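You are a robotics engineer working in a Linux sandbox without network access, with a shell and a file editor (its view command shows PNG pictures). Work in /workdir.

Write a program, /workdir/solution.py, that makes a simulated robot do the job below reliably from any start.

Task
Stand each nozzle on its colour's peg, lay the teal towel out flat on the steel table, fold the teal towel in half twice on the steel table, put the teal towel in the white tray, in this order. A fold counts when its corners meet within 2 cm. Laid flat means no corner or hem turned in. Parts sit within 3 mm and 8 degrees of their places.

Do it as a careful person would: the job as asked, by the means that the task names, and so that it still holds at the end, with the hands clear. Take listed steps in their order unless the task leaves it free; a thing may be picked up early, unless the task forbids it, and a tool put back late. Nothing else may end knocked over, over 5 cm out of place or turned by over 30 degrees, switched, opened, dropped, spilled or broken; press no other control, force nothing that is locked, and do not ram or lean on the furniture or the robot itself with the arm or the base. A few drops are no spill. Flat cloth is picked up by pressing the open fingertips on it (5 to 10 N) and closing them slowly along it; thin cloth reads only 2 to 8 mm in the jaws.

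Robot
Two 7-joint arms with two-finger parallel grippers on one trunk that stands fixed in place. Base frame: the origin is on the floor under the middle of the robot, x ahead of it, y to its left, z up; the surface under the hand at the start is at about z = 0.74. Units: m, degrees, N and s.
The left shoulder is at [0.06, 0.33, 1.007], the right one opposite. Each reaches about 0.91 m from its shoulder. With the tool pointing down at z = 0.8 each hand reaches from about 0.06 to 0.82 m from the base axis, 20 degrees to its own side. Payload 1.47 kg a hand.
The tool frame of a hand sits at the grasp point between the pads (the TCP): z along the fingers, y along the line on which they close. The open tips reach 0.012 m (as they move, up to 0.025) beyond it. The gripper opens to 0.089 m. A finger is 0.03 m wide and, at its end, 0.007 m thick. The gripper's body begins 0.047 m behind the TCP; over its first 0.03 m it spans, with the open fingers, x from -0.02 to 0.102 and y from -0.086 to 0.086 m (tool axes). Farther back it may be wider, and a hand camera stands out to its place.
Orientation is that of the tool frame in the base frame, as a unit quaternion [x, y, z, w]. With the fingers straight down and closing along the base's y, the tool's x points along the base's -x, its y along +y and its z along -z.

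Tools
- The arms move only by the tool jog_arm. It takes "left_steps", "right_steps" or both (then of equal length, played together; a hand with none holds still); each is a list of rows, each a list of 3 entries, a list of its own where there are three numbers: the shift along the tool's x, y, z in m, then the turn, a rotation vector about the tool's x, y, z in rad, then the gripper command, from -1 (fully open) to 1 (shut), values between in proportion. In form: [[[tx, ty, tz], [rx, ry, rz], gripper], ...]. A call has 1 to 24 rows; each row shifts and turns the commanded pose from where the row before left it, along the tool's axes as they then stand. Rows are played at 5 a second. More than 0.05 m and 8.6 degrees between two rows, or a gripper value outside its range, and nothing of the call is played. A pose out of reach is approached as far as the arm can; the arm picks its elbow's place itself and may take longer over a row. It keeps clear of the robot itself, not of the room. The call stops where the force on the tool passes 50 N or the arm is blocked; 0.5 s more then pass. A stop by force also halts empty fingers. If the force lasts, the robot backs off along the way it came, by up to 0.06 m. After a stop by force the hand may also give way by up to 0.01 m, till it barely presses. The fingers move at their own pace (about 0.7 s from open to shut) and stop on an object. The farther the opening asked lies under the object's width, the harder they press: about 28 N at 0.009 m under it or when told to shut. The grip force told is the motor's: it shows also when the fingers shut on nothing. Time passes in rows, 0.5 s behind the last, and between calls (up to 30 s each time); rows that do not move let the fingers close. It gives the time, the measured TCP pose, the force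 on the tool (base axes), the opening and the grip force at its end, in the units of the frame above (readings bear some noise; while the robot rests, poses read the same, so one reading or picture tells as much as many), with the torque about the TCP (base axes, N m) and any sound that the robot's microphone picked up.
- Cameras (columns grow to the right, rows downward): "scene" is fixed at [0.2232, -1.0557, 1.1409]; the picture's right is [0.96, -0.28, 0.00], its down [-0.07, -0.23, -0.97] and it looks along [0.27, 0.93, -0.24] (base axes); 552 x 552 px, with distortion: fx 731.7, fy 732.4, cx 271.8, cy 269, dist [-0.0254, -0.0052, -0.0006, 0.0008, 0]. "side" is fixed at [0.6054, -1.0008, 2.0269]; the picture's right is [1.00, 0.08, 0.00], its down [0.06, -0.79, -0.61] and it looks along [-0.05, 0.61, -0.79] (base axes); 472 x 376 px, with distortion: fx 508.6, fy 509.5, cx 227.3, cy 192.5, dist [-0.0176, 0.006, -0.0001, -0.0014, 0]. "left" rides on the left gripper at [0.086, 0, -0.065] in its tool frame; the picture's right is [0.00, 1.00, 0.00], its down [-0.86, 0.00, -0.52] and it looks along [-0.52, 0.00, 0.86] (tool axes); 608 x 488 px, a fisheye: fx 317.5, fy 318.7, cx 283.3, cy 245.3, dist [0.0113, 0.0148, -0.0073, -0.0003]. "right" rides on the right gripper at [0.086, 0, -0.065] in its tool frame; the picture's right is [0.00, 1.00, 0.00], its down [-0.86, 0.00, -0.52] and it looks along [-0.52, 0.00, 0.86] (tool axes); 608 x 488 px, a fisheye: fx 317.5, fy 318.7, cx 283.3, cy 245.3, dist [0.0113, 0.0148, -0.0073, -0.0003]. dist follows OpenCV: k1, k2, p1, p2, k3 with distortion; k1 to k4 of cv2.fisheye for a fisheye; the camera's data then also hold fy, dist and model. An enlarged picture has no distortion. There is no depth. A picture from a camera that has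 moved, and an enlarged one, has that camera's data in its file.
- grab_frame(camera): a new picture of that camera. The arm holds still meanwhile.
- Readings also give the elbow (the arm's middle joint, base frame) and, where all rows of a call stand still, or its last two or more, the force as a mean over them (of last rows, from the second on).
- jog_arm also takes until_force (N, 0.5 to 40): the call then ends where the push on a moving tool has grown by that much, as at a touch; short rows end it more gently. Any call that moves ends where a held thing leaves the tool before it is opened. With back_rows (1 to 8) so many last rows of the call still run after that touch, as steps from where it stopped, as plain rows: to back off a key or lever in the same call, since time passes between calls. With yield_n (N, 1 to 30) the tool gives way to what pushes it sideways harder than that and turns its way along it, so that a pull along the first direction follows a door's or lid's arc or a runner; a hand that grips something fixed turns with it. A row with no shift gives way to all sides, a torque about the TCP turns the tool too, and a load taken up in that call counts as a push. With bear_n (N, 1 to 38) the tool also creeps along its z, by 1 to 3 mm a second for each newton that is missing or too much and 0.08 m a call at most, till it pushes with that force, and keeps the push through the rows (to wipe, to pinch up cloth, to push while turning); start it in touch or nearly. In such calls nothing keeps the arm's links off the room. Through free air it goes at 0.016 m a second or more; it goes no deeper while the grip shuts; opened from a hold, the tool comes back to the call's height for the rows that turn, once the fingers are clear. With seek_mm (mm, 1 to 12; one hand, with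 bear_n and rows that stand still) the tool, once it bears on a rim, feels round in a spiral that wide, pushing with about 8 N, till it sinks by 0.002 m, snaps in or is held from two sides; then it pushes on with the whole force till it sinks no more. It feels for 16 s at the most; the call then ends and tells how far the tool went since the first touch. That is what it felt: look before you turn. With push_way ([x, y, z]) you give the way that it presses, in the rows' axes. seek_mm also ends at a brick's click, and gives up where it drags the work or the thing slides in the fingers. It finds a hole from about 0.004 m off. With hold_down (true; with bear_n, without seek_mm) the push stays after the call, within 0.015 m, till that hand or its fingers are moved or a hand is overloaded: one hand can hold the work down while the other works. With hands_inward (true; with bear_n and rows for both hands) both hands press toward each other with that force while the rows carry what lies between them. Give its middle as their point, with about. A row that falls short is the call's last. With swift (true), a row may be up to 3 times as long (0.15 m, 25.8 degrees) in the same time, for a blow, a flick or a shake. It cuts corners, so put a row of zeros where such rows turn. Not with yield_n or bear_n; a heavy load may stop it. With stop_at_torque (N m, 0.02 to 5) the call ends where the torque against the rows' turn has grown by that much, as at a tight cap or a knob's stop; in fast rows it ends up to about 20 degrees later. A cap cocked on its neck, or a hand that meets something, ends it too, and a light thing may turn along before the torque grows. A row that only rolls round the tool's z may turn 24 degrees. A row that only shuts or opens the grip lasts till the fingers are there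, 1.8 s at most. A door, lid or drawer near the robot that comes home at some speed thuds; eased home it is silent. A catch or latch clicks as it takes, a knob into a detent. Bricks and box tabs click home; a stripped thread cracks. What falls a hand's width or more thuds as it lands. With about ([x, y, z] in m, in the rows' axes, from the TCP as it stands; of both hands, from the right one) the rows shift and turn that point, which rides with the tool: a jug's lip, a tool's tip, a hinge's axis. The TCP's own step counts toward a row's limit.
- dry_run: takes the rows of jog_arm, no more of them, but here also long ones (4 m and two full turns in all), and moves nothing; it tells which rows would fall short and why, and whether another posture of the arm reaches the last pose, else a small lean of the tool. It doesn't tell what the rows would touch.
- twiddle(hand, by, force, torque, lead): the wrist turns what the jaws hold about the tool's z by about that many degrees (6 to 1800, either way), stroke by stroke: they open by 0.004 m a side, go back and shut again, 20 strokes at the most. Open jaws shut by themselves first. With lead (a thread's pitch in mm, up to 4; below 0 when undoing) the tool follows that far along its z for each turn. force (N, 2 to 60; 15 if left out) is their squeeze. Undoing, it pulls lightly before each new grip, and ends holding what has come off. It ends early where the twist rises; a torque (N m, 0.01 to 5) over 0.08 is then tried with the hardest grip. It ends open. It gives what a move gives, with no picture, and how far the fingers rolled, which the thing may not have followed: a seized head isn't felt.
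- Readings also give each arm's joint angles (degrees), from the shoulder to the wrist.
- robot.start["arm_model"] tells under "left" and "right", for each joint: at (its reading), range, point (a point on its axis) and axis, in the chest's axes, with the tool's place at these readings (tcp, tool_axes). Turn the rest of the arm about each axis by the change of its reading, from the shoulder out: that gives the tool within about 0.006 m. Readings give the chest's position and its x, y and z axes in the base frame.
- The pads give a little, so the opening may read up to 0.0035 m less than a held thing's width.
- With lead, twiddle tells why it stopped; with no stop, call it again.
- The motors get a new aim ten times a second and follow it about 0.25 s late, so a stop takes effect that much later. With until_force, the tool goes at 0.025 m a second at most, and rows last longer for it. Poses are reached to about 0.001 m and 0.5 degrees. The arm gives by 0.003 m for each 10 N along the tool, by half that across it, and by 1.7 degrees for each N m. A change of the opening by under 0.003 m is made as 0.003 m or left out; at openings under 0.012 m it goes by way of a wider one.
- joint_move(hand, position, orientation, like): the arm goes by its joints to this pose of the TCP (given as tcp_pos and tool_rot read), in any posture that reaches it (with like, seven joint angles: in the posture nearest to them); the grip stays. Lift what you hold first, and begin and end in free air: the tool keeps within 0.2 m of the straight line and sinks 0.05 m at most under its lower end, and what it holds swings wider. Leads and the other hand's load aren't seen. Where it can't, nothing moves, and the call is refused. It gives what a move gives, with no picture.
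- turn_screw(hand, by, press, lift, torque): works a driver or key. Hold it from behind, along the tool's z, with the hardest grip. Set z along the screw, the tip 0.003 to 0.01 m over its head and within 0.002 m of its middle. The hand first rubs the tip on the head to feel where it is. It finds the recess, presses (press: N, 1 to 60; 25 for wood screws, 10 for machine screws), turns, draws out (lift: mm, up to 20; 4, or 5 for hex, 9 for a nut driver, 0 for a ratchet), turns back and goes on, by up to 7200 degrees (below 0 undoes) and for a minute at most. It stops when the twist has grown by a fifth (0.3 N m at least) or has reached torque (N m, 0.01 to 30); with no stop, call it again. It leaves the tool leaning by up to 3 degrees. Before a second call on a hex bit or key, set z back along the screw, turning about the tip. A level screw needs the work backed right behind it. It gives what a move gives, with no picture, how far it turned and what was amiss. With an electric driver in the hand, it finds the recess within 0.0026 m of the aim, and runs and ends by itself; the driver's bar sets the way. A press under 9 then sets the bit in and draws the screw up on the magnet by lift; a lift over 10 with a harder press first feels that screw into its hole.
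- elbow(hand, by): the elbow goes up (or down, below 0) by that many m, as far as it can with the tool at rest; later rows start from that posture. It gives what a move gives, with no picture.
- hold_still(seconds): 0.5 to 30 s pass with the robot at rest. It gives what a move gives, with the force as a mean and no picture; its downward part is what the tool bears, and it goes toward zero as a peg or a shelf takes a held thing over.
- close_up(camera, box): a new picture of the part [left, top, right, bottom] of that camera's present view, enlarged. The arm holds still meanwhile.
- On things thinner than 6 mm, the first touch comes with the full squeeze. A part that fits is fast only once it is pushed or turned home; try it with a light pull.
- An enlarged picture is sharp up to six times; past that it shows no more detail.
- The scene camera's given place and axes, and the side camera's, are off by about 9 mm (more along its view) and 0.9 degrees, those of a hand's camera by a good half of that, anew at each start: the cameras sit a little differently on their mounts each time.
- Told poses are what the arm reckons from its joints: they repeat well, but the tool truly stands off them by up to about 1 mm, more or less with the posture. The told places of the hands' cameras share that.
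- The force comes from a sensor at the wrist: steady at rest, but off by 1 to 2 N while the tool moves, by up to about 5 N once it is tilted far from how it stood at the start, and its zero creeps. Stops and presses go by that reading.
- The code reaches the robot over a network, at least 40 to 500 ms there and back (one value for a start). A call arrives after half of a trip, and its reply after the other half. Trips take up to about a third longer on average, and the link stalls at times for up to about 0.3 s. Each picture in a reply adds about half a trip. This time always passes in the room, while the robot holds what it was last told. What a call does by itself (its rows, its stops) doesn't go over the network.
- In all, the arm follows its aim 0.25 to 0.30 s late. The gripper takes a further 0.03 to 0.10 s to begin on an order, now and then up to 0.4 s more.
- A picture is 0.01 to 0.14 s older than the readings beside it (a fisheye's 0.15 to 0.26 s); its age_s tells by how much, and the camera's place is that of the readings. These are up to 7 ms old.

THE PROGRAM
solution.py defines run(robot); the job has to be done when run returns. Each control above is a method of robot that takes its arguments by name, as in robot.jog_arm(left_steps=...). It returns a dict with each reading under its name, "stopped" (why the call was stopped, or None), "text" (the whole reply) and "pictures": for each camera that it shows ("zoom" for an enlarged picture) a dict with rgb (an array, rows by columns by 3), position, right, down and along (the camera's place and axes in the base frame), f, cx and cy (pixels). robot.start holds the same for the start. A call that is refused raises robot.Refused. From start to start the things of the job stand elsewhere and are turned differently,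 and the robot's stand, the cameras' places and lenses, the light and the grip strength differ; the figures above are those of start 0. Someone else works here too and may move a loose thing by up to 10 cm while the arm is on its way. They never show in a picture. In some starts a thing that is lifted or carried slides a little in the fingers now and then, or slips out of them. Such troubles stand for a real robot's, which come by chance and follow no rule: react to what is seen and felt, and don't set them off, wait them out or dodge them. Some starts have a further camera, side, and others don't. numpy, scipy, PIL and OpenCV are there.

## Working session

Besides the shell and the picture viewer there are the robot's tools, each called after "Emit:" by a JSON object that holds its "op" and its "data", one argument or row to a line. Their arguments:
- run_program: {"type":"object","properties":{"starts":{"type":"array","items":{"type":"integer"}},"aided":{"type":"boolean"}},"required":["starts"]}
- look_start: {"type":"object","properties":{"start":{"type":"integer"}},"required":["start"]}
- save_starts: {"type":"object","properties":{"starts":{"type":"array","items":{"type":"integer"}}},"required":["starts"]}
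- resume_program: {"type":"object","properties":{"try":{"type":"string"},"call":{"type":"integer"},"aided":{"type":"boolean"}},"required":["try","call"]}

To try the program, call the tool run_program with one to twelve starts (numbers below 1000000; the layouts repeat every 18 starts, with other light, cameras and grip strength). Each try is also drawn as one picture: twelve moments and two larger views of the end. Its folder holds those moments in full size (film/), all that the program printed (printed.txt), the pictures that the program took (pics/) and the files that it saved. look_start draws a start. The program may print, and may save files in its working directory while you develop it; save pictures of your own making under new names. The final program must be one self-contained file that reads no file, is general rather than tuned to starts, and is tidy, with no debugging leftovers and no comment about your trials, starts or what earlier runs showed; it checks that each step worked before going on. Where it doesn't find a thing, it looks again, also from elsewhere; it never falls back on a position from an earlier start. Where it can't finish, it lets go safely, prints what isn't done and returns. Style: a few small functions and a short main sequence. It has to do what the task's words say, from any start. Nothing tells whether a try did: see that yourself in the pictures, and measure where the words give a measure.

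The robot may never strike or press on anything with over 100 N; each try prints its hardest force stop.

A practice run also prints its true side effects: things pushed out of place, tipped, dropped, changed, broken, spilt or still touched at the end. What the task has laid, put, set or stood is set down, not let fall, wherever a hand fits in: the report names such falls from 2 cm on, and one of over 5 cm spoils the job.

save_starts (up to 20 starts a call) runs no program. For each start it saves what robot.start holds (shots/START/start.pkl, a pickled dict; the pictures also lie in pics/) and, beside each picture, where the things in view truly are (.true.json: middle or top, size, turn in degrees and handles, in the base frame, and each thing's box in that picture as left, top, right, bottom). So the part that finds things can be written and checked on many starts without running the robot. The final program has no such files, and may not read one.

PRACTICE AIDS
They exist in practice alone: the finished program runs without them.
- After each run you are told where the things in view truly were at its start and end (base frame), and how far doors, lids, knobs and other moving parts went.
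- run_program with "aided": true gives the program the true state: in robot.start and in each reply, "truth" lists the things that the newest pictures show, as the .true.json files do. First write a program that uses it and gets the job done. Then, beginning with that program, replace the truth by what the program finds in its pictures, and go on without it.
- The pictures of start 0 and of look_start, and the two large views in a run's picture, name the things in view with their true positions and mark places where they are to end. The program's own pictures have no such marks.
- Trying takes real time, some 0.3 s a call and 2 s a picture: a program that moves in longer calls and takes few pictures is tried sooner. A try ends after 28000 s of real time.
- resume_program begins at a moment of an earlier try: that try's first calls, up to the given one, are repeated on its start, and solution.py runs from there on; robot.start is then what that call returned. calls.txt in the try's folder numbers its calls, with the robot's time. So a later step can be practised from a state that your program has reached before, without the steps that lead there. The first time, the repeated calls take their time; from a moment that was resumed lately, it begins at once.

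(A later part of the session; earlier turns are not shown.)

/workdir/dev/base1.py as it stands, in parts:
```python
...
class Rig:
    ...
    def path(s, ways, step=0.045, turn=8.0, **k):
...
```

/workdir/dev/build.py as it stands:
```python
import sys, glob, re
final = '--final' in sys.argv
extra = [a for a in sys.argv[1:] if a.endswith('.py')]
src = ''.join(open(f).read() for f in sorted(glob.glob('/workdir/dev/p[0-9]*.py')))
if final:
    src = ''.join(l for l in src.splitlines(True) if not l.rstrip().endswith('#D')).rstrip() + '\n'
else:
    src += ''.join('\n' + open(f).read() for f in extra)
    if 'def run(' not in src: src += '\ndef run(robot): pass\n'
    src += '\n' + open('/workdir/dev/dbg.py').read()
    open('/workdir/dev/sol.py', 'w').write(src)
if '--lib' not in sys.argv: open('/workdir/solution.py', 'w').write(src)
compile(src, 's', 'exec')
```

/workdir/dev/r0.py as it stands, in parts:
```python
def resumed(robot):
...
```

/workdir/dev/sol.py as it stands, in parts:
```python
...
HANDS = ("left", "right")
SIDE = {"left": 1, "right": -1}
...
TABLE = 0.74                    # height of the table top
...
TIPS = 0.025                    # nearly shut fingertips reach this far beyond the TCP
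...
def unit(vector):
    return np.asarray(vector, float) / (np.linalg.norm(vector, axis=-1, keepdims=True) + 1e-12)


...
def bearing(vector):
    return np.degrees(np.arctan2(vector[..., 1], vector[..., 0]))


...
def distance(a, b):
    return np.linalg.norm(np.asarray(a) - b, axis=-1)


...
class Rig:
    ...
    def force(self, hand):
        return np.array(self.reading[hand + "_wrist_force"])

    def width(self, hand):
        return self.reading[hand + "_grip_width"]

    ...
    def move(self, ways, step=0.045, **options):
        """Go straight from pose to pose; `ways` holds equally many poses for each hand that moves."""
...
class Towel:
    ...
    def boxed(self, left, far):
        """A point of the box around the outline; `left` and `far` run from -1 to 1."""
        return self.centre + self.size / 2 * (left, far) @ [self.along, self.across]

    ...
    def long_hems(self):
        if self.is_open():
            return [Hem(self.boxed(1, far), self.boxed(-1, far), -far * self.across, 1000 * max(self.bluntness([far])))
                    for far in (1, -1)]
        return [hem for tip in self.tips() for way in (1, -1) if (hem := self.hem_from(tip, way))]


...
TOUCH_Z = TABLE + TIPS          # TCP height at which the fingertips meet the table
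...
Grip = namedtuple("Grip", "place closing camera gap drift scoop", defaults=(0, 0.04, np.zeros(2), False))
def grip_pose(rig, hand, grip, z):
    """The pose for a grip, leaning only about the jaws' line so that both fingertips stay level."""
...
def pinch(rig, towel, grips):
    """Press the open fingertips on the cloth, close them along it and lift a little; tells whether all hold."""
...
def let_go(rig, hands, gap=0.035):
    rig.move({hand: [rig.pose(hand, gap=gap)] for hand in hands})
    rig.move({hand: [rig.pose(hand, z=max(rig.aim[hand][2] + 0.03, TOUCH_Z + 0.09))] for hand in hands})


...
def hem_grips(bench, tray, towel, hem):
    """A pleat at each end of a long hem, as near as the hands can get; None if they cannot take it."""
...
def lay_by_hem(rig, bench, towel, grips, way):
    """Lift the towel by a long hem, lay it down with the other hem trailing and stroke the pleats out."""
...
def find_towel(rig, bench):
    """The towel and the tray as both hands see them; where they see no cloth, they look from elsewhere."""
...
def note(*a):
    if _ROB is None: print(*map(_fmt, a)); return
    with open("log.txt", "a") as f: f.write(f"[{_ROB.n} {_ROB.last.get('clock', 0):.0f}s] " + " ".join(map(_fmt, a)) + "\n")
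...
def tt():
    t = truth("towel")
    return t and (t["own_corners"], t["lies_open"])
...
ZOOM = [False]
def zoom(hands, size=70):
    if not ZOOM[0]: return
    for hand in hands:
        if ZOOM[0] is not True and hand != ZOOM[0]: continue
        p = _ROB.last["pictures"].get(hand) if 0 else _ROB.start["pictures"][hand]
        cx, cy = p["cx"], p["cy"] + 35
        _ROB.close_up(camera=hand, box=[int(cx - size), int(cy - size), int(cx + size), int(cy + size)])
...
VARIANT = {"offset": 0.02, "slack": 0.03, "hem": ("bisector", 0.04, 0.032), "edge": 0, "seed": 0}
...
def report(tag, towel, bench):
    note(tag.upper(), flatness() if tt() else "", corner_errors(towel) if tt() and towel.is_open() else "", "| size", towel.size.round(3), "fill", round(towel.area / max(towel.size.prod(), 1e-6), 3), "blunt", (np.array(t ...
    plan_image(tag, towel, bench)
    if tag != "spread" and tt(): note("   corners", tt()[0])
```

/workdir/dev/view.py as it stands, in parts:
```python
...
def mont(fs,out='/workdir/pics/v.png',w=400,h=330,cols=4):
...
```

Emit:
{"op": "run_program", "data": {
  "starts": [27,36,37,38,39,41,42,43,45,46,49,53],
  "aided": true
}}

```text
start 27: the program ran to its end; ended at 655 s after 349 calls; force stops 0; side effects: dr tray was pushed out of place; picture: runs/019_start27/film.png
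truly, at the start (base frame, m): red flow nozzle middle [0.368, 0.346, 0.762], turned 87.0 degrees; yellow flow nozzle middle [0.353, 0.177, 0.762], turned 102.0 degrees; green flow nozzle middle [0.327, 0.288, 0.762], turned -72.0 degrees; blue flow nozzle middle [0.525, 0.152, 0.762], turned 106.0 degrees; teal towel middle [0.513, -0.079, 0.759], its own corners [[0.466, -0.067, 0.741], [0.412, -0.176, 0.741], [0.498, -0.184, 0.741], [0.535, -0.035, 0.81]], 28% lying open; steel table top [0.585, -0.05, 0.74], turned -90.0 degrees; white tray top [0.465, -0.365, 0.744], turned -90.0 degrees; white tray middle [0.465, -0.365, 0.752], turned -90.0 degrees
truly, at the end (base frame, m): red flow nozzle middle [0.44, 0.337, 0.772], turned 87.0 degrees; yellow flow nozzle middle [0.439, 0.283, 0.772], turned 102.0 degrees; green flow nozzle middle [0.441, 0.228, 0.772], turned -72.0 degrees; blue flow nozzle middle [0.439, 0.174, 0.772], turned 106.0 degrees; teal towel middle [0.546, -0.062, 0.751], its own corners [[0.417, 0.02, 0.741], [0.628, 0.111, 0.763], [0.616, -0.211, 0.747], [0.536, -0.161, 0.751]], 36% lying open; steel table top [0.585, -0.05, 0.74], turned -90.0 degrees; white tray top [0.465, -0.432, 0.744], turned -90.0 degrees; white tray middle [0.465, -0.432, 0.752], turned -90.0 degrees; bench multimeter range knob middle [0.479, -0.638, 0.949], turned to 0.0 degrees (shut 0.0, open 180.0)
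truly, parts that move: bench multimeter range knob turns from 0 (shut) to 180 (open) degrees: 0 at the start, 0 to 0 on the way, 0 at the end
Stopped, as the towel could not be laid flat. Not done: towel laid flat and folded twice; towel in the tray.

start 36: the program ran to its end; ended at 204 s after 146 calls; force stops 0; side effects: none; picture: runs/019_start36/film.png
truly, at the start (base frame, m): red flow nozzle middle [0.508, 0.223, 0.762], turned -17.0 degrees; yellow flow nozzle middle [0.687, 0.114, 0.762], turned -131.0 degrees; green flow nozzle middle [0.502, 0.321, 0.762], turned 97.0 degrees; blue flow nozzle middle [0.498, 0.133, 0.762], turned 19.0 degrees; teal towel middle [0.648, -0.072, 0.758], its own corners [[0.592, -0.059, 0.741], [0.521, -0.165, 0.741], [0.639, -0.17, 0.764], [0.765, 0.013, 0.741]], 34% lying open; steel table top [0.735, -0.05, 0.74], turned -90.0 degrees; white tray top [0.615, -0.365, 0.744], turned -90.0 degrees; white tray middle [0.615, -0.365, 0.752], turned -90.0 degrees
truly, at the end (base frame, m): red flow nozzle middle [0.59, 0.335, 0.772], turned -17.0 degrees; yellow flow nozzle middle [0.784, 0.099, 0.762], turned -130.0 degrees; green flow nozzle middle [0.591, 0.227, 0.772], turned 98.0 degrees; blue flow nozzle middle [0.59, 0.173, 0.772], turned 18.0 degrees; teal towel middle [0.648, -0.072, 0.758], its own corners [[0.592, -0.059, 0.741], [0.521, -0.165, 0.741], [0.639, -0.17, 0.764], [0.765, 0.013, 0.741]], 34% lying open; steel table top [0.735, -0.05, 0.74], turned -90.0 degrees; white tray top [0.615, -0.365, 0.744], turned -90.0 degrees; white tray middle [0.615, -0.365, 0.752], turned -90.0 degrees; bench multimeter range knob middle [0.629, -0.638, 0.949], turned to 0.0 degrees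 (shut 0.0, open 180.0); cordless soldering iron middle [0.402, -0.68, 0.909], turned -6.0 degrees
truly, parts that move: bench multimeter range knob turns from 0 (shut) to 180 (open) degrees: 0 at the start, 0 to 0 on the way, 0 at the end
Stopped, as these nozzles are not seated: yellow. Not done: nozzles on their pegs; towel laid flat and folded twice; towel in the tray.

start 37: the program ran to its end; ended at 777 s after 371 calls; force stops 0; side effects: dr tray was pushed out of place; picture: runs/019_start37/film.png
truly, at the start (base frame, m): red flow nozzle middle [0.52, 0.223, 0.762], turned 56.0 degrees; yellow flow nozzle middle [0.599, 0.421, 0.762], turned 132.0 degrees; green flow nozzle middle [0.503, 0.281, 0.762], turned -149.0 degrees; blue flow nozzle middle [0.661, 0.227, 0.762], turned 146.0 degrees; teal towel middle [0.637, -0.069, 0.761], its own corners [[0.581, -0.064, 0.741], [0.526, -0.116, 0.761], [0.616, -0.151, 0.746], [0.713, -0.047, 0.796]], 26% lying open; steel table top [0.735, -0.05, 0.74], turned -90.0 degrees; white tray top [0.615, -0.365, 0.744], turned -90.0 degrees
truly, at the end (base frame, m): red flow nozzle middle [0.59, 0.335, 0.772], turned 56.0 degrees; yellow flow nozzle middle [0.591, 0.282, 0.772], turned 132.0 degrees; green flow nozzle middle [0.591, 0.228, 0.772], turned -149.0 degrees; blue flow nozzle middle [0.59, 0.174, 0.772], turned 146.0 degrees; teal towel middle [0.694, -0.066, 0.751], its own corners [[0.641, -0.082, 0.746], [0.765, -0.237, 0.741], [0.669, 0.103, 0.748], [0.534, 0.053, 0.741]], 39% lying open; steel table top [0.735, -0.05, 0.74], turned -90.0 degrees; white tray top [0.615, -0.428, 0.744], turned -90.0 degrees; white tray middle [0.615, -0.428, 0.752], turned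 -90.0 degrees; bench multimeter range knob middle [0.629, -0.638, 0.949], turned to 0.0 degrees (shut 0.0, open 180.0); cordless soldering iron middle [0.402, -0.68, 0.909], turned -6.0 degrees
truly, parts that move: bench multimeter range knob turns from 0 (shut) to 180 (open) degrees: 0 at the start, 0 to 0 on the way, 0 at the end
Stopped, as the towel could not be laid flat. Not done: towel laid flat and folded twice; towel in the tray.

start 38: the program ran to its end; ended at 384 s after 243 calls; force stops 0; side effects: none; picture: runs/019_start38/film.png
truly, at the start (base frame, m): red flow nozzle middle [0.455, 0.295, 0.762], turned -86.0 degrees; yellow flow nozzle middle [0.472, 0.504, 0.762], turned -88.0 degrees; green flow nozzle middle [0.47, 0.398, 0.762], turned -141.0 degrees; blue flow nozzle middle [0.602, 0.534, 0.762], turned 27.0 degrees; teal towel middle [0.622, 0.03, 0.759], its own corners [[0.569, 0.037, 0.741], [0.513, -0.012, 0.763], [0.607, -0.059, 0.741], [0.755, 0.074, 0.741]], 27% lying open; steel table top [0.685, 0.05, 0.74], turned -90.0 degrees; white tray top [0.565, -0.265, 0.744], turned -90.0 degrees; white tray middle [0.565, -0.265, 0.752], turned -90.0 degrees
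truly, at the end (base frame, m): red flow nozzle middle [0.541, 0.436, 0.772], turned -86.0 degrees; yellow flow nozzle middle [0.541, 0.383, 0.772], turned -88.0 degrees; green flow nozzle middle [0.541, 0.329, 0.772], turned -140.0 degrees; blue flow nozzle middle [0.54, 0.274, 0.772], turned 27.0 degrees; teal towel middle [0.569, -0.264, 0.75], its own corners [[0.626, -0.171, 0.751], [0.644, -0.173, 0.746], [0.653, -0.183, 0.745], [0.615, -0.165, 0.75]], 27% lying open; steel table top [0.685, 0.05, 0.74], turned -90.0 degrees; white tray top [0.567, -0.265, 0.744], turned -90.0 degrees; white tray middle [0.567, -0.265, 0.752], turned -90.0 degrees; cordless soldering iron middle [0.352, -0.58, 0.909], turned -6.0 degrees; reel of solder middle [0.36, -0.65, 0.911], turned -90.0 degrees
truly, parts that move: bench multimeter range knob turns from 0 (shut) to 180 (open) degrees: 0 at the start, 0 to 0 on the way, 0 at the end
Done.

start 39: the program ran to its end; ended at 696 s after 352 calls; force stops 0; side effects: dr tray was pushed out of place; picture: runs/019_start39/film.png
truly, at the start (base frame, m): red flow nozzle middle [0.454, 0.302, 0.762], turned -29.0 degrees; yellow flow nozzle middle [0.479, 0.218, 0.762], turned -18.0 degrees; green flow nozzle middle [0.478, 0.17, 0.762], turned 177.0 degrees; blue flow nozzle middle [0.471, 0.113, 0.762], turned 170.0 degrees; teal towel middle [0.635, -0.034, 0.759], its own corners [[0.594, -0.055, 0.741], [0.586, -0.169, 0.741], [0.659, -0.111, 0.769], [0.711, 0.063, 0.741]], 29% lying open; steel table top [0.685, -0.05, 0.74], turned -90.0 degrees; white tray top [0.565, -0.365, 0.744], turned -90.0 degrees; white tray middle [0.565, -0.365, 0.752], turned -90.0 degrees
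truly, at the end (base frame, m): red flow nozzle middle [0.54, 0.336, 0.772], turned -28.0 degrees; yellow flow nozzle middle [0.541, 0.281, 0.772], turned -17.0 degrees; green flow nozzle middle [0.539, 0.229, 0.772], turned 177.0 degrees; blue flow nozzle middle [0.54, 0.174, 0.772], turned 169.0 degrees; teal towel middle [0.521, -0.076, 0.743], its own corners [[0.414, -0.294, 0.745], [0.683, -0.243, 0.741], [0.614, 0.138, 0.751], [0.444, 0.073, 0.741]], 90% lying open; steel table top [0.685, -0.05, 0.74], turned -90.0 degrees; white tray top [0.564, -0.431, 0.744], turned -90.0 degrees; white tray middle [0.564, -0.431, 0.752], turned -90.0 degrees; bench multimeter range knob middle [0.579, -0.638, 0.949], turned to 0.0 degrees (shut 0.0, open 180.0)
truly, parts that move: bench multimeter range knob turns from 0 (shut) to 180 (open) degrees: 0 at the start, 0 to 0 on the way, 0 at the end
Stopped, as the towel could not be laid flat. Not done: towel laid flat and folded twice; towel in the tray.

start 41: the program ran to its end; ended at 586 s after 317 calls; force stops 0; side effects: dr tray was pushed out of place; picture: runs/019_start41/film.png
truly, at the start (base frame, m): red flow nozzle middle [0.558, 0.416, 0.762], turned 67.0 degrees; yellow flow nozzle middle [0.392, 0.169, 0.762], turned -164.0 degrees; green flow nozzle middle [0.422, 0.32, 0.762], turned 140.0 degrees; blue flow nozzle middle [0.407, 0.232, 0.762], turned 162.0 degrees; teal towel middle [0.579, -0.021, 0.762], its own corners [[0.531, -0.014, 0.741], [0.5, -0.122, 0.741], [0.57, -0.111, 0.741], [0.701, 0.064, 0.741]], 29% lying open; steel table top [0.635, -0.05, 0.74], turned -90.0 degrees; white tray top [0.515, -0.365, 0.744], turned -90.0 degrees; white tray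 middle [0.515, -0.365, 0.752], turned -90.0 degrees
truly, at the end (base frame, m): red flow nozzle middle [0.49, 0.337, 0.772], turned 68.0 degrees; yellow flow nozzle middle [0.49, 0.281, 0.772], turned -164.0 degrees; green flow nozzle middle [0.491, 0.228, 0.772], turned 140.0 degrees; blue flow nozzle middle [0.49, 0.173, 0.772], turned 163.0 degrees; teal towel middle [0.561, 0.051, 0.754], its own corners [[0.55, -0.112, 0.749], [0.529, -0.027, 0.741], [0.588, 0.116, 0.744], [0.526, 0.123, 0.747]], 27% lying open; steel table top [0.635, -0.05, 0.74], turned -90.0 degrees; white tray top [0.514, -0.43, 0.744], turned -90.0 degrees; white tray middle [0.514, -0.43, 0.752], turned -90.0 degrees
truly, parts that move: bench multimeter range knob turns from 0 (shut) to 180 (open) degrees: 0 at the start, 0 to 0 on the way, 0 at the end
Stopped, as the towel could not be laid flat. Not done: towel laid flat and folded twice; towel in the tray.

start 42: the program ran to its end; ended at 519 s after 316 calls; force stops 0; side effects: dr tray was pushed out of place; picture: runs/019_start42/film.png
truly, at the start (base frame, m): red flow nozzle middle [0.412, 0.389, 0.762], turned -8.0 degrees; yellow flow nozzle middle [0.49, 0.384, 0.762], turned 162.0 degrees; green flow nozzle middle [0.477, 0.226, 0.762], turned -67.0 degrees; blue flow nozzle middle [0.454, 0.284, 0.762], turned -94.0 degrees; teal towel middle [0.636, -0.061, 0.762], its own corners [[0.584, -0.056, 0.741], [0.565, -0.156, 0.741], [0.653, -0.118, 0.742], [0.747, 0.047, 0.741]], 31% lying open; steel table top [0.685, -0.05, 0.74], turned -90.0 degrees; white tray top [0.565, -0.365, 0.744], turned -90.0 degrees
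truly, at the end (base frame, m): red flow nozzle middle [0.541, 0.335, 0.772], turned -8.0 degrees; yellow flow nozzle middle [0.541, 0.282, 0.772], turned 163.0 degrees; green flow nozzle middle [0.541, 0.227, 0.772], turned -67.0 degrees; blue flow nozzle middle [0.541, 0.174, 0.772], turned -94.0 degrees; teal towel middle [0.642, -0.207, 0.756], its own corners [[0.533, -0.285, 0.746], [0.668, -0.258, 0.749], [0.645, -0.181, 0.755], [0.668, -0.288, 0.742]], 20% lying open; steel table top [0.685, -0.05, 0.74], turned -90.0 degrees; white tray top [0.565, -0.429, 0.744], turned -90.0 degrees; white tray middle [0.565, -0.429, 0.752], turned -90.0 degrees; bench multimeter range knob middle [0.579, -0.638, 0.949], turned to 0.0 degrees (shut 0.0, open 180.0)
truly, parts that move: bench multimeter range knob turns from 0 (shut) to 180 (open) degrees: 0 at the start, 0 to 0 on the way, 0 at the end
Stopped, as the towel could not be laid flat. Not done: towel laid flat and folded twice; towel in the tray.

start 43: the program ran to its end; ended at 636 s after 368 calls; force stops 0; side effects: dr tray was pushed out of place; picture: runs/019_start43/film.png
truly, at the start (base frame, m): red flow nozzle middle [0.419, 0.269, 0.762], turned 77.0 degrees; yellow flow nozzle middle [0.561, 0.27, 0.762], turned -36.0 degrees; green flow nozzle middle [0.422, 0.199, 0.762], turned -99.0 degrees; blue flow nozzle middle [0.373, 0.344, 0.762], turned 17.0 degrees; teal towel middle [0.534, 0.033, 0.759], its own corners [[0.476, 0.027, 0.741], [0.473, -0.086, 0.741], [0.542, -0.054, 0.762], [0.631, 0.151, 0.741]], 31% lying open; steel table top [0.635, 0.0, 0.74], turned -90.0 degrees; white tray top [0.515, -0.315, 0.744], turned -90.0 degrees; white tray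 middle [0.515, -0.315, 0.752], turned -90.0 degrees
truly, at the end (base frame, m): red flow nozzle middle [0.49, 0.385, 0.772], turned 76.0 degrees; yellow flow nozzle middle [0.49, 0.331, 0.772], turned -36.0 degrees; green flow nozzle middle [0.491, 0.277, 0.772], turned -102.0 degrees; blue flow nozzle middle [0.49, 0.223, 0.772], turned 16.0 degrees; teal towel middle [0.568, -0.164, 0.758], its own corners [[0.528, -0.03, 0.741], [0.588, -0.207, 0.756], [0.544, -0.285, 0.773], [0.491, -0.146, 0.742]], 25% lying open; steel table top [0.635, 0.0, 0.74], turned -90.0 degrees; white tray top [0.515, -0.38, 0.744], turned -90.0 degrees; white tray middle [0.515, -0.38, 0.752], turned -90.0 degrees; bench multimeter range knob middle [0.529, -0.588, 0.949], turned to 0.0 degrees (shut 0.0, open 180.0); cordless soldering iron middle [0.302, -0.63, 0.909], turned -6.0 degrees
truly, parts that move: bench multimeter range knob turns from 0 (shut) to 180 (open) degrees: 0 at the start, 0 to 0 on the way, 0 at the end
Stopped, as the towel could not be laid flat. Not done: towel laid flat and folded twice; towel in the tray.

start 45: the program ran to its end; ended at 532 s after 310 calls; force stops 0; side effects: dr tray was pushed out of place; picture: runs/019_start45/film.png
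truly, at the start (base frame, m): red flow nozzle middle [0.368, 0.346, 0.762], turned 87.0 degrees; yellow flow nozzle middle [0.353, 0.177, 0.762], turned 102.0 degrees; green flow nozzle middle [0.327, 0.288, 0.762], turned -72.0 degrees; blue flow nozzle middle [0.525, 0.152, 0.762], turned 106.0 degrees; teal towel middle [0.513, -0.079, 0.759], its own corners [[0.466, -0.067, 0.741], [0.412, -0.176, 0.741], [0.498, -0.184, 0.741], [0.535, -0.035, 0.81]], 28% lying open; steel table top [0.585, -0.05, 0.74], turned -90.0 degrees; white tray top [0.465, -0.365, 0.744], turned -90.0 degrees; white tray middle [0.465, -0.365, 0.752], turned -90.0 degrees
truly, at the end (base frame, m): red flow nozzle middle [0.44, 0.337, 0.772], turned 87.0 degrees; yellow flow nozzle middle [0.439, 0.282, 0.772], turned 102.0 degrees; green flow nozzle middle [0.441, 0.228, 0.772], turned -72.0 degrees; blue flow nozzle middle [0.439, 0.175, 0.772], turned 106.0 degrees; teal towel middle [0.483, -0.204, 0.759], its own corners [[0.583, -0.334, 0.77], [0.506, -0.139, 0.747], [0.49, -0.174, 0.741], [0.423, -0.14, 0.761]], 22% lying open; steel table top [0.585, -0.05, 0.74], turned -90.0 degrees; white tray top [0.464, -0.43, 0.744], turned -90.0 degrees; white tray middle [0.464, -0.43, 0.752], turned -90.0 degrees
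truly, parts that move: bench multimeter range knob turns from 0 (shut) to 180 (open) degrees: 0 at the start, 0 to 0 on the way, 0 at the end
Stopped, as the towel could not be laid flat. Not done: towel laid flat and folded twice; towel in the tray.

start 46: the program ran to its end; ended at 234 s after 170 calls; force stops 0; side effects: none; picture: runs/019_start46/film.png
truly, at the start (base frame, m): red flow nozzle middle [0.516, 0.21, 0.762], turned 70.0 degrees; yellow flow nozzle middle [0.346, 0.194, 0.762], turned -46.0 degrees; green flow nozzle middle [0.359, 0.3, 0.762], turned -140.0 degrees; blue flow nozzle middle [0.344, 0.112, 0.762], turned 57.0 degrees; teal towel middle [0.532, 0.004, 0.759], its own corners [[0.476, 0.003, 0.741], [0.438, -0.102, 0.741], [0.54, -0.09, 0.741], [0.562, 0.047, 0.776]], 32% lying open; steel table top [0.585, -0.05, 0.74], turned -90.0 degrees; white tray top [0.465, -0.365, 0.744], turned -90.0 degrees; white tray middle [0.465, -0.365, 0.752], turned -90.0 degrees
truly, at the end (base frame, m): red flow nozzle middle [0.44, 0.336, 0.772], turned 70.0 degrees; yellow flow nozzle middle [0.441, 0.282, 0.772], turned -46.0 degrees; green flow nozzle middle [0.391, 0.255, 0.752], turned -138.0 degrees; blue flow nozzle middle [0.488, 0.231, 0.762], turned 45.0 degrees; teal towel middle [0.532, 0.004, 0.759], its own corners [[0.476, 0.003, 0.741], [0.438, -0.102, 0.741], [0.54, -0.09, 0.741], [0.562, 0.047, 0.776]], 32% lying open; steel table top [0.585, -0.05, 0.74], turned -90.0 degrees; white tray top [0.465, -0.365, 0.744], turned -90.0 degrees; white tray middle [0.465, -0.365, 0.752], turned -90.0 degrees
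truly, parts that move: bench multimeter range knob turns from 0 (shut) to 180 (open) degrees: 0 at the start, 0 to 0 on the way, 0 at the end
Stopped, as these nozzles are not seated: blue, green. Not done: nozzles on their pegs; towel laid flat and folded twice; towel in the tray.

start 49: the program ran to its end; ended at 608 s after 361 calls; force stops 0; side effects: dr tray was pushed out of place; picture: runs/019_start49/film.png
truly, at the start (base frame, m): red flow nozzle middle [0.532, 0.192, 0.762], turned -171.0 degrees; yellow flow nozzle middle [0.476, 0.205, 0.762], turned 87.0 degrees; green flow nozzle middle [0.484, 0.387, 0.762], turned -80.0 degrees; blue flow nozzle middle [0.5, 0.474, 0.762], turned 64.0 degrees; teal towel middle [0.642, -0.033, 0.762], its own corners [[0.594, -0.039, 0.741], [0.567, -0.155, 0.741], [0.648, -0.129, 0.75], [0.756, 0.084, 0.741]], 32% lying open; steel table top [0.735, 0.0, 0.74], turned -90.0 degrees; white tray top [0.615, -0.315, 0.744], turned -90.0 degrees; white tray middle [0.615, -0.315, 0.752], turned -90.0 degrees
truly, at the end (base frame, m): red flow nozzle middle [0.591, 0.386, 0.772], turned -169.0 degrees; yellow flow nozzle middle [0.591, 0.333, 0.772], turned 87.0 degrees; green flow nozzle middle [0.591, 0.279, 0.772], turned -79.0 degrees; blue flow nozzle middle [0.59, 0.225, 0.772], turned 64.0 degrees; teal towel middle [0.689, -0.024, 0.747], its own corners [[0.72, -0.096, 0.741], [0.558, -0.114, 0.756], [0.755, 0.197, 0.759], [0.597, 0.046, 0.741]], 44% lying open; steel table top [0.735, 0.0, 0.74], turned -90.0 degrees; white tray top [0.615, -0.38, 0.744], turned -90.0 degrees; white tray middle [0.615, -0.38, 0.752], turned -90.0 degrees; cordless soldering iron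 middle [0.402, -0.63, 0.909], turned -6.0 degrees
truly, parts that move: bench multimeter range knob turns from 0 (shut) to 180 (open) degrees: 0 at the start, 0 to 0 on the way, 0 at the end
Stopped, as the towel could not be laid flat. Not done: towel laid flat and folded twice; towel in the tray.

start 53: the program ran to its end; ended at 616 s after 379 calls; force stops 0; side effects: dr tray was pushed out of place; picture: runs/019_start53/film.png
truly, at the start (base frame, m): red flow nozzle middle [0.52, 0.351, 0.762], turned -55.0 degrees; yellow flow nozzle middle [0.639, 0.2, 0.762], turned -155.0 degrees; green flow nozzle middle [0.575, 0.491, 0.762], turned -147.0 degrees; blue flow nozzle middle [0.572, 0.416, 0.762], turned -21.0 degrees; teal towel middle [0.66, 0.074, 0.761], its own corners [[0.609, 0.054, 0.741], [0.595, -0.032, 0.773], [0.693, -0.007, 0.76], [0.674, 0.102, 0.798]], 25% lying open; steel table top [0.785, 0.05, 0.74], turned -90.0 degrees; white tray top [0.665, -0.265, 0.744], turned -90.0 degrees; white tray middle [0.665, -0.265, 0.752], turned -90.0 degrees
truly, at the end (base frame, m): red flow nozzle middle [0.64, 0.437, 0.772], turned -47.0 degrees; yellow flow nozzle middle [0.639, 0.382, 0.772], turned -155.0 degrees; green flow nozzle middle [0.641, 0.328, 0.772], turned -135.0 degrees; blue flow nozzle middle [0.641, 0.274, 0.772], turned -20.0 degrees; teal towel middle [0.648, 0.042, 0.742], its own corners [[0.512, -0.153, 0.746], [0.73, -0.121, 0.741], [0.783, 0.235, 0.743], [0.558, 0.21, 0.75]], 94% lying open; steel table top [0.785, 0.05, 0.74], turned -90.0 degrees; white tray top [0.665, -0.329, 0.744], turned -90.0 degrees; cordless soldering iron middle [0.452, -0.58, 0.909], turned -6.0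 degrees; white tray middle [0.665, -0.329, 0.752], turned -90.0 degrees; bench multimeter range knob middle [0.679, -0.538, 0.949], turned to 0.0 degrees (shut 0.0, open 180.0); reel of solder middle [0.46, -0.65, 0.911], turned -90.0 degrees
truly, parts that move: bench multimeter range knob turns from 0 (shut) to 180 (open) degrees: 0 at the start, 0 to 0 on the way, 0 at the end
Stopped, as the towel could not be laid flat. Not done: towel laid flat and folded twice; towel in the tray.
```

```bash
cd /workdir/dev && python3 sm.py '019*' v | cut -c1-200
```

```text
== 019_start27 {offset:0.028 slack:0.03 hem:[bisector,0.028,0.025] edge:0 seed:5}
82: 0.28 firstR[1,0.006] w1.3
101: 0.39 firstL[3,0.004] w0.0
115: 0.39 firstR[0,0.056] w2.3 >L[2,.003] w5.6 T0.293
147: 0.23 HEM-1 [[2,.038],[0,.02]] 1 w4.9/2.0 T0.329
170: 0.51 HEM1 [[3,.029],[0,.027]] 1 w1.6/2.0 T0.382
194: 0.5 firstL[3,0.005] w2.0 >R[1,.006] w2.0 T0.403
226: 0.5 HEM-1 [[3,.01],[0,.03]] 1 w2.0/2.3 T0.331
249: 0.44 HEM1 [[3,.031],[1,.023]] 1 w3.2/2.0 T0.401
272: 0.54 HEM-1 [[3,.01],[0,.029]] 1 w2.0/2.3 T0.345
295: 0.49 firstR[0,0.004] w2.3 >L[3,.039]
317: 0.26 firstR[2,0.006] w3.2 >L[1,.019] w2.9 T0.299
== 019_start36 {offset:0.028 slack:0.03 hem:[pleat,0.03,0.027] edge:0 seed:7} MISS47 MISS49 MISS71 MISS74 MISS82 MISS85 MISS96 MISS99 MISS107 MISS110 MISS120 MISS122 MISS131 MISS133
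== 019_start37 {offset:0.028 slack:0.03 hem:[bisector,0.04,0.032] edge:0 seed:9}
85: 0.26 firstR[1,0.024] w1.9 >L[2,.053] w1.9 LOST0.33
121: 0.41 firstR[2,0.003] w0.7
134: 0.41 firstR[1,0.003] w2.9 >L[3,.013] w1.9 T0.387
166: 0.53 HEM-1 [[2,.038],[1,.036]] 1 w2.4/3.1 T0.322
189: 0.61 firstL[2,0.006] w2.4 >R[0,.078] w1.7 T0.417
221: 0.5 HEM-1 [[2,.034],[1,.038]] 1 w2.4/0.7
236: 0.48 firstR[0,0.046] w2.4 >L[2,.011] w2.4 T0.417
267: 0.59 HEM-1 [[2,.04],[1,.037]] 1 w2.9/1.7 LOST0.30 MISS283
293: 0.2 firstR[0,0.061] w2.4 >L[3,.007] w5.3 T0.343
324: 0.49 HEM-1 [[2,.039],[1,.029]] 1 w2.4/2.9 T0.318
347: 0.5 HEM1 [[2,.084],[1,.037]] 1 w1.7/3.1 T0.327
== 019_start38 {offset:0.015 slack:0.03 hem:[bisector,0.04,0.032] edge:0 seed:0}
82: 0.27 firstR[1,0.023] w1.5 >L[3,.003] w9.6 T0.418
113: 0.53 HEM-1 [[3,.032],[0,.02]] 0 w3.3/2.2 T0.335
136: 0.92  261 234 | 391 380 | 464 451 z[-9,18,1,-35] err 25^1 11^18 20^-35 2^-9 | [0.4,0.26] blunt [26,26,13,11] HEM1 [[2,.034],[1,.024]] 0 w2.2/2.2 T0.322
159: 0.98  266 271 | 391 391 | 475 474 z[1,2,1,1] err 1^1 7^2 5^1 3^1 | [0.391,0.276] blunt [4,7,9,8] HEM-1 [[3,.03],[0,.03]] 1 w0.0/2.2
174: 0.95  267 270 | 393 379 | 470 470 z[11,2,1,1] err 3^1 3^2 10^1 4^11 | [0.391,0.271] blunt [5,11,5,7] w2.2/2.2
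192:FOLD1 0.49  11 45 | 392 347 | 385 353 z[1,8,1,1]  | [0.39,0.139] blunt [6,9,15,10] w5.9
207:FOLD2 0.27  18 39 | 11 15 | 26 32 z[4,1,1,2]  | [0.196,0.147] blunt [9,11,6,9] w4.8
240:END 0.27  19 42 | 13 13 | 30 30 z[11,6,5,10]  | [0.206,0.153] blunt [13,9,9,15]
== 019_start39 {offset:0.015 slack:0.03 hem:[bisector,0.028,0.025] edge:0 seed:8} caught52
85: 0.29 firstR[1,0.004] w0.0
98: 0.3 firstL[3,0.029] w2.5 >R[1,.076] w0.0 >R[0,.003]
133: 0.3 firstR[0,0.003] w2.5 >L[3,.075] w4.3 T0.321
164: 0.52 firstR[1,0.005] w0.0
177: 0.54 firstL[3,0.077] w2.8 >R[1,.005] w3.7 T0.311
209: 0.55 firstR[0,0.081] w2.5 >L[2,.005]
231: 0.26 firstR[0,0.07] w1.9 >L[2,.005]
253: 0.2 firstR[0,0.064] w4.3 >LNone
275: 0.19 firstR[3,0.015] w5.3 >LNone
297: 0.2 firstR[1,0.038] w2.5 >L[3,.076] w3.7 T0.304
329: 0.46 HEM-1 [[3,.035],[0,.03]] 0 w1.9/2.5 T0.386
== 019_start41 {offset:0.015 slack:0.03 hem:[bisector,0.04,0.032] edge:0 seed:6}
84: 0.29 firstR[1,0.005] w0.0
97: 0.29 firstL[0,0.051] w2.6 >R[2,.075]
119: 0.31 firstR[2,0.047] w2.3 >L[0,.062] w3.6 T0.335
153: 0.61 HEM-1 [[0,.002],[3,.024]] 0 w3.3/1.3 LOST0.28
178: 0.24 firstR[3,0.006] w0.0
191: 0.25 firstR[2,0.077] w2.3 >L[0,.028] w2.6 T0.298
222: 0.69 HEM-1 [[1,.02],[2,.036]] 0 w0.0/2.3
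237: 0.66 firstL[1,0.007] w2.0
258: 0.39 firstR[3,0.006] w0.0
271: 0.39 firstL[2,0.114] w3.6 >R[0,.045]
294: 0.26 firstL[2,0.079] w2.3 >R[0,.007]
== 019_start42 {offset:0.028 slack:0.03 hem:[bisector,0.028,0.025] edge:0 seed:11}
85: 0.31 firstR[1,0.005] w0.7
98: 0.32 firstL[3,0.007] w2.3 >R[1,.08] w2.9 T0.354
130: 0.45 HEM-1 [[3,.039],[0,.014]] 1 w2.3/2.3 T0.298
153: 0.87  219 268 | 374 347 | 459 409 z[1,1,1,1] err 6^1 48^1 31^1 9^1 | [0.378,0.276] blunt [9,32,44,11] HEM-1 [[3,.021],[0,.018]] 1 w0.0/2.3
168: 0.88  220 271 | 379 365 | 463 426 z[1,1,1,1] err 4^1 50^1 14^1 5^1 | [0.377,0.274] blunt [7,18,43,5] HEM-1 [[3,.028],[0,.023]] 0 w1.3/2.0 LOST0.33
193: 0.33 firstR[3,0.004] w1.6 >L[0,.005]
215: 0.21 firstR[2,0.101] w5.9 >L[1,.012]
237: 0.19 firstR[3,0.086] w8.5 >L[1,.004]
259: 0.2 firstR[2,0.04] w2.9 >LNone
281: 0.16 firstR[1,0.017] w3.2 >LNone
303: 0.18 firstR[2,0.051] w0.0
== 019_start43 {offset:0.028 slack:0.03 hem:[bisector,0.04,0.032] edge:0 seed:3}
83: 0.31 firstL[3,0.007] w1.5 >R[1,.005] w3.2 T0.378
121: 0.34 firstR[2,0.054] w2.0 >L[0,.006] w3.6 T0.365
153: 0.51 HEM-1 [[1,.038],[2,.082]] 1 w2.0/2.4 T0.281
176: 0.67 HEM1 [[0,.039],[2,.013]] 1 w2.0/0.0
191: 0.65 firstL[1,0.007] w1.5 >R[3,.003] w3.2 T0.391
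222: 0.55 HEM-1 [[1,.038],[2,.037]] 1 w2.0/1.5 T0.319
245: 0.89  268 198 | 388 368 | 466 417 z[1,1,3,2] err 6^1 76^2 2^1 3^3 | [0.388,0.272] blunt [10,2,61,5] HEM-1 [[1,.034],[2,.029]] 1 w2.0/2.4 T0.335
268: 0.89  260 210 | 365 380 | 456 423 z[2,4,20,1] err 5^2 54^1 11^4 11^20 | [0.382,0.271] blunt [9,14,46,7] HEM-1 [[1,.021],[2,.021]] 0 w1.5/2.8 LOST0.33
293: 0.24 firstR[0,0.01] w2.8 >L[2,.021] chg0.32 >L[2,.02] chg0.32 >L[2,.021] chg0.34
325: 0.31 firstR[1,0.049] w3.6 >L[2,.009]
346: 0.21 firstR[3,0.069] w2.4 >L[0,.012]
== 019_start45 {offset:0.015 slack:0.03 hem:[pleat,0.03,0.027] edge:0 seed:10}
82: 0.28 firstR[1,0.004] w0.0
95: 0.28 firstR[3,0.064] w3.6 >L[1,.005]
117: 0.29 firstR[1,0.006] w2.5 >L[0,.061]
139: 0.22 firstR[3,0.04] chg0.25
145: 0.22 firstR[0,0.059] w2.0 >L[2,.024]
167: 0.23 firstR[3,0.029] w3.1 >LNone
189: 0.23 firstR[1,0.061] w2.8 >L[3,.027]
211: 0.27 firstR[1,0.069] w2.5 >L[3,.007]
233: 0.26 firstR[1,0.077] w1.7 >L[2,.004] w2.8 T0.341
267: 0.42 firstR[3,0.155] w3.1 >L[2,.012]
288: 0.19 firstR[0,0.062] w7.6 >L[3,.014]
== 019_start46 {offset:0.028 slack:0.03 hem:[pleat,0.03,0.027] edge:0 seed:1}
== 019_start49 {offset:0.015 slack:0.03 hem:[pleat,0.03,0.027] edge:0 seed:4}
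82: 0.32 firstR[1,0.004] w0.0
95: 0.34 firstL[3,0.005] w2.0 >R[1,.006] w0.0 >R[1,.004] w2.0 T0.363
138: 0.51 HEM-1 [[3,.03],[0,.03]] 0 w0.0/2.0
153: 0.52 firstL[2,0.004] w2.4 >R[1,.091] w3.2 T0.335
185: 0.26 firstR[0,0.053] w9.2 >L[3,.027] w12.8 T0.349
216: 0.5 HEM-1 [[2,.069],[0,.034]] 0 w2.0/2.4 T0.378
239: 0.55 firstL[2,0.003] w2.0 >R[1,.004] w2.0 T0.318
271: 0.28 firstR[3,0.003] w0.0
284: 0.28 firstR[0,0.09] w2.0 >L[2,.011] w2.4 T0.353
316: 0.39 firstR[0,0.003] w2.4 >L[2,.01] w3.2 T0.339
348: 0.43 firstR[1,0.006] w0.0
== 019_start53 {offset:0.015 slack:0.03 hem:[bisector,0.028,0.025] edge:0 seed:2}
102: 0.25 firstL[3,0.076] w3.2 >R[1,.013]
125: 0.18 firstL[1,0.059] w4.0 >R[2,.004]
148: 0.24 firstL[2,0.005] w2.3 >R[0,.004] w2.3 T0.436
180: 0.58 HEM-1 [[3,.029],[0,.029]] 0 w0.0/2.1
195: 0.57 firstR[1,0.007] w2.1 >L[2,.078]
217: 0.24 firstL[2,0.077] w2.7 >R[0,.054] w3.6 T0.349
248: 0.44 HEM-1 [[2,.047],[1,.029]] 0 w2.3/0.0
263: 0.43 HEM1 [[2,.047],[0,.035]] 0 w2.1/2.7 T0.352
286: 0.54 HEM-1 [[2,.029],[1,.027]] 0 w2.3/1.3 T0.348 MISS303
313: 0.23 firstL[3,0.034] w2.3 >R[1,.005] w0.0 >R[1,.004] w2.3 T0.398
356: 0.46 HEM-1 [[3,.024],[0,.029]] 0 w2.3/2.1 T0.294
```

```bash
cd /workdir/dev && cat view.py; cat > sh2.py <<'EOF'
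import sys,glob,cv2,os
from view import mont
ims=[]
for r in sys.argv[2:]:
    for f in sorted(glob.glob(f'/workdir/runs/{r}/d*.png')):
        im=cv2.imread(f); cv2.putText(im,r[-2:]+' '+os.path.basename(f)[1:-4],(3,16),0,0.6,(0,0,200),2); ims.append(im)
w=int(sys.argv[1])
mont(ims,w=w,h=int(w*0.78),cols=1600//w)
EOF
python3 sh2.py 266 019_start45 019_start49
```

```text
import glob,sys,numpy as np,cv2
def mont(fs,out='/workdir/pics/v.png',w=400,h=330,cols=4):
    im=[]
    for f in fs:
        a=cv2.imread(f) if isinstance(f,str) else f
        s=min(w/a.shape[1],h/a.shape[0]); a=cv2.resize(a,None,fx=s,fy=s,interpolation=cv2.INTER_AREA)
        b=np.zeros((h,w,3),np.uint8); b[:a.shape[0],:a.shape[1]]=a[:h,:w]
        if isinstance(f,str): cv2.putText(b,'/'.join(f.split('/')[-1:])[:-4],(3,14),0,0.5,(0,0,255),1)
        im.append(b)
    while len(im)%cols: im.append(im[0]*0)
    cv2.imwrite(out,np.vstack([np.hstack(im[i:i+cols]) for i in range(0,len(im),cols)]))
if __name__=='__main__':
    w,h,cols=map(int,sys.argv[1].split('x'))
    mont([f for f in sys.argv[2:] if '/000_' not in f],w=w,h=h,cols=cols)
```

View /workdir/pics/v.png

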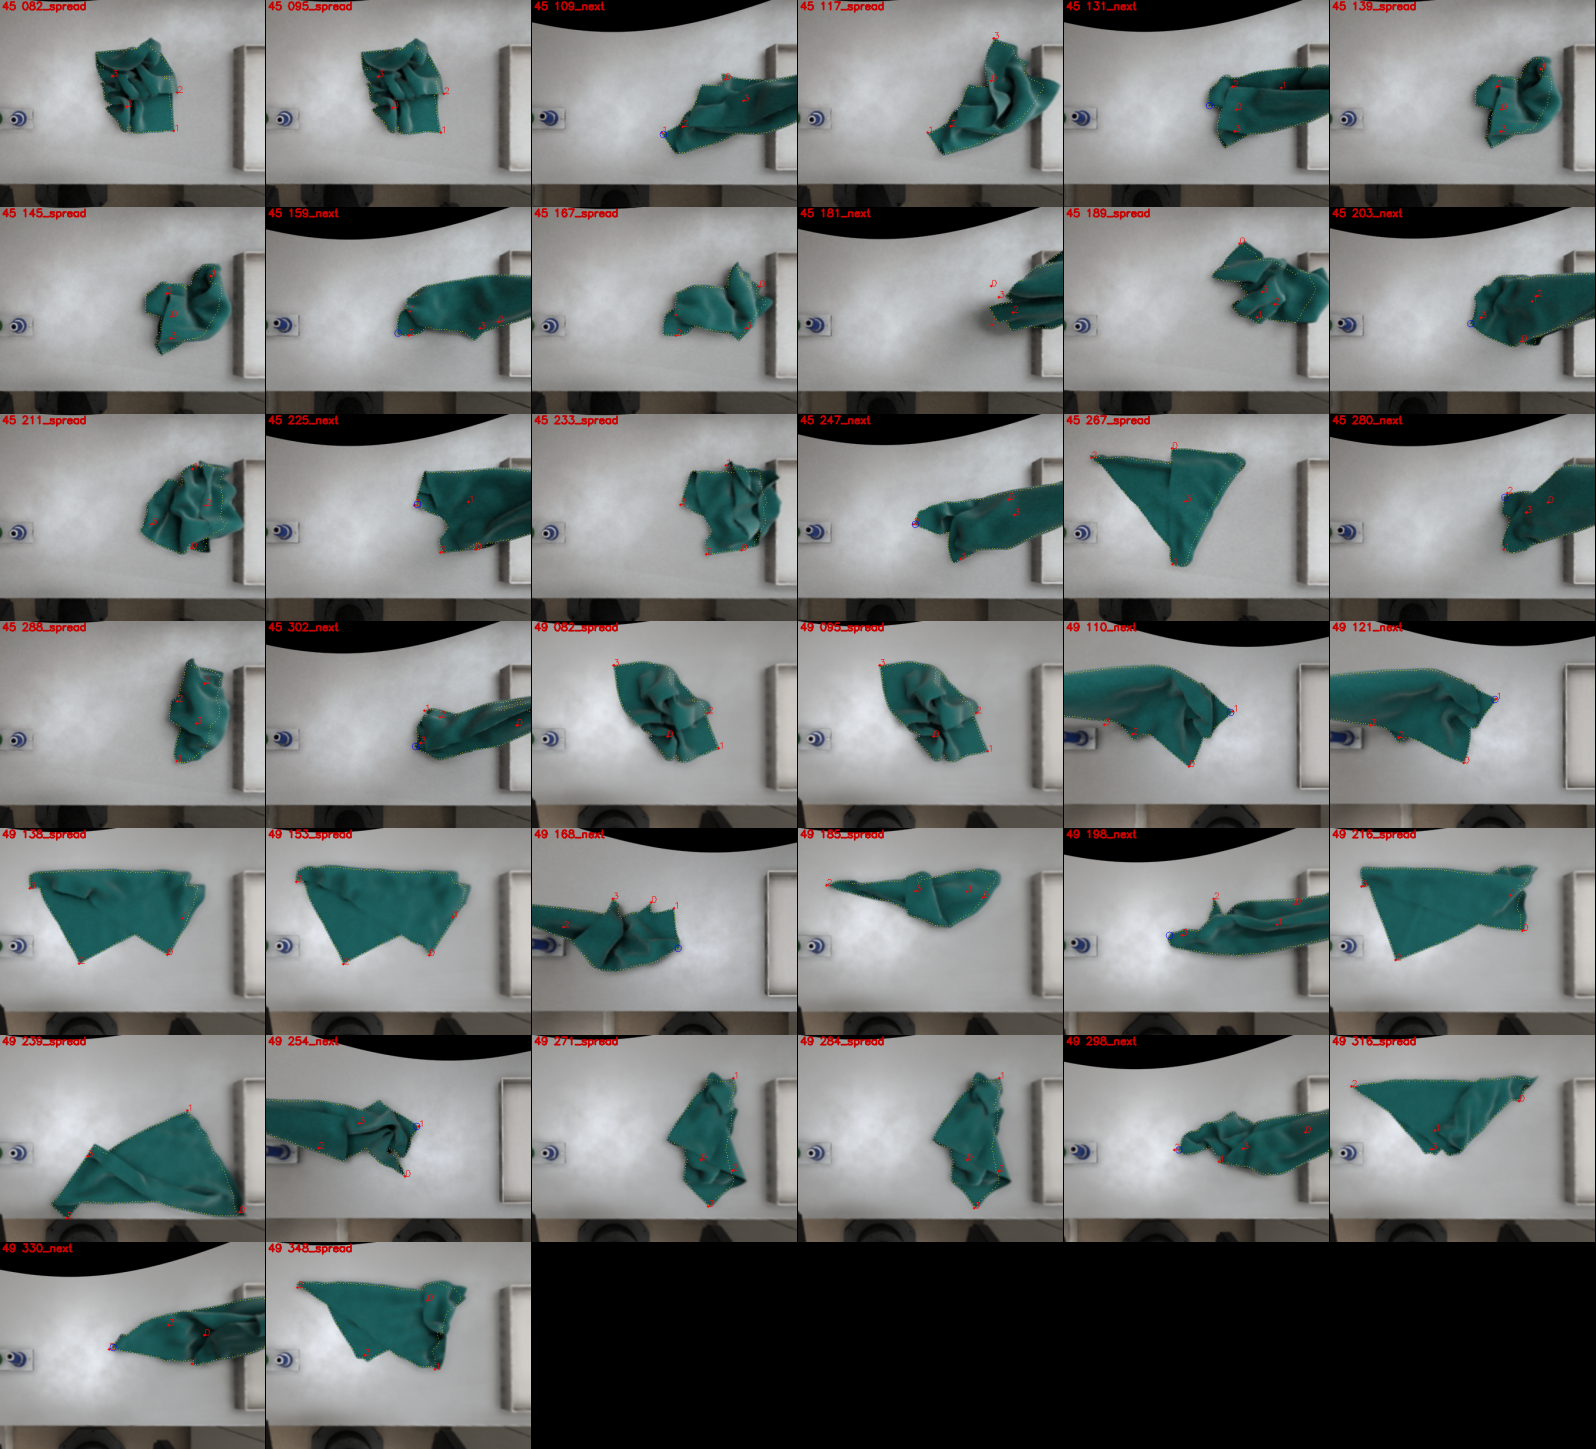

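```bash
cd /workdir/dev && cat > x0.py <<'EOF'
def tips_reach(gap):
    return TIPS - 0.059 + np.sqrt(0.059 ** 2 - (gap / 2 - 0.0075) ** 2)

def touch(rig, hands, press=0.004):
    rig.move({hand: [rig.pose(hand, z=TOUCH_Z + 0.02)] for hand in hands})
    rig.move({hand: [rig.pose(hand, z=TOUCH_Z + 0.001 - press)] for hand in hands}, step=0.006)

def plough(rig, strokes, press=0.004, zooms=False):
    """{hand: (start, way, travel)}"""
    def pose(hand, share, dz):
        start, way, travel = strokes[hand]
        gap = share * travel
        return grip_pose(rig, hand, Grip(start + gap / 2 * way, bearing(way), 0, gap), TABLE + tips_reach(gap) + dz)
    rig.move({hand: [pose(hand, 0, 0.07)] for hand in strokes}, swift=True)
    touch(rig, strokes, press)
    note("  pl press", [rig.force(h) for h in strokes])
    if zooms: zoom(strokes, 130)
    for part in (np.linspace(0, 0.5, 6)[1:], np.linspace(0.5, 1, 6)[1:]):
        rig.move({hand: [pose(hand, share, 0.001 - press) for share in part] for hand in strokes})
        note("  pl", [(rig.force(h), rig.width(h)) for h in strokes])
        if zooms: zoom(strokes, 130)
    rig.move({hand: [rig.pose(hand, z=TOUCH_Z + 0.08)] for hand in strokes})

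def corners():
    return np.array(tt()[0])
EOF
cat > e13.py <<'EOF'
def run(robot):
    rig, bench = resumed(robot)
    bench.middle += 0.015
    ZOOM[0] = "right"
    VARIANT["hem"] = ("pleat", 0.04, 0.03)
    towel, tray = find_towel(rig, bench); report("flat", towel, bench)
    hem = towel.long_hems()[0]
    lay_by_hem(rig, bench, towel, hem_grips(bench, tray, towel, hem), 1)
    towel, tray = find_towel(rig, bench); report("flat", towel, bench)
    ends = {hand: towel.boxed(SIDE[hand], 1) for hand in HANDS}
    ins = {hand: unit(-towel.across - SIDE[hand] * towel.along) for hand in HANDS}
    grips = {hand: Grip(ends[hand] + 0.014 * ins[hand], bearing(ins[hand]), 0, 0.04, 0.02 * ins[hand], True) for hand in HANDS}
    if pinch(rig, towel, grips):
        rig.move({h: [rig.pose(h, ends[h] + 0.03 * ins[h], TOUCH_Z + 0.035), rig.pose(h, ends[h] + 0.06 * ins[h], TOUCH_Z + 0.02), rig.pose(h, ends[h] + 0.075 * ins[h], TOUCH_Z + 0.006)] for h in HANDS}, step=0.01)
        zoom(HANDS)
        rig.move({h: [rig.pose(h, gap=0.014)] for h in HANDS})
        rig.move({h: [rig.pose(h, ends[h] + 0.1 * ins[h], TOUCH_Z + 0.012), rig.pose(h, ends[h] + 0.1 * ins[h], TOUCH_Z + 0.06), rig.pose(h, ends[h] + 0.035 * ins[h], TOUCH_Z + 0.06, gap=0)] for h in HANDS}, step=0.02)
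        touch(rig, HANDS)
        let_go(rig, HANDS, 0)
    for _ in range(2):
        towel, tray = find_towel(rig, bench); report("flat", towel, bench)
        c = corners()[:, :2]
        strokes = {}
        for h in HANDS:
            end = towel.boxed(SIDE[h], 1); err = distance(c, end).min()
            strokes[h] = (end + (err + 0.018) * ins[h], -ins[h], min(0.085, err + 0.02))
        plough(rig, strokes, zooms=True)
    towel, tray = find_towel(rig, bench); report("flat", towel, bench)
EOF
python3 build.py r0.py x0.py e13.py
```

```text
(no output)
```

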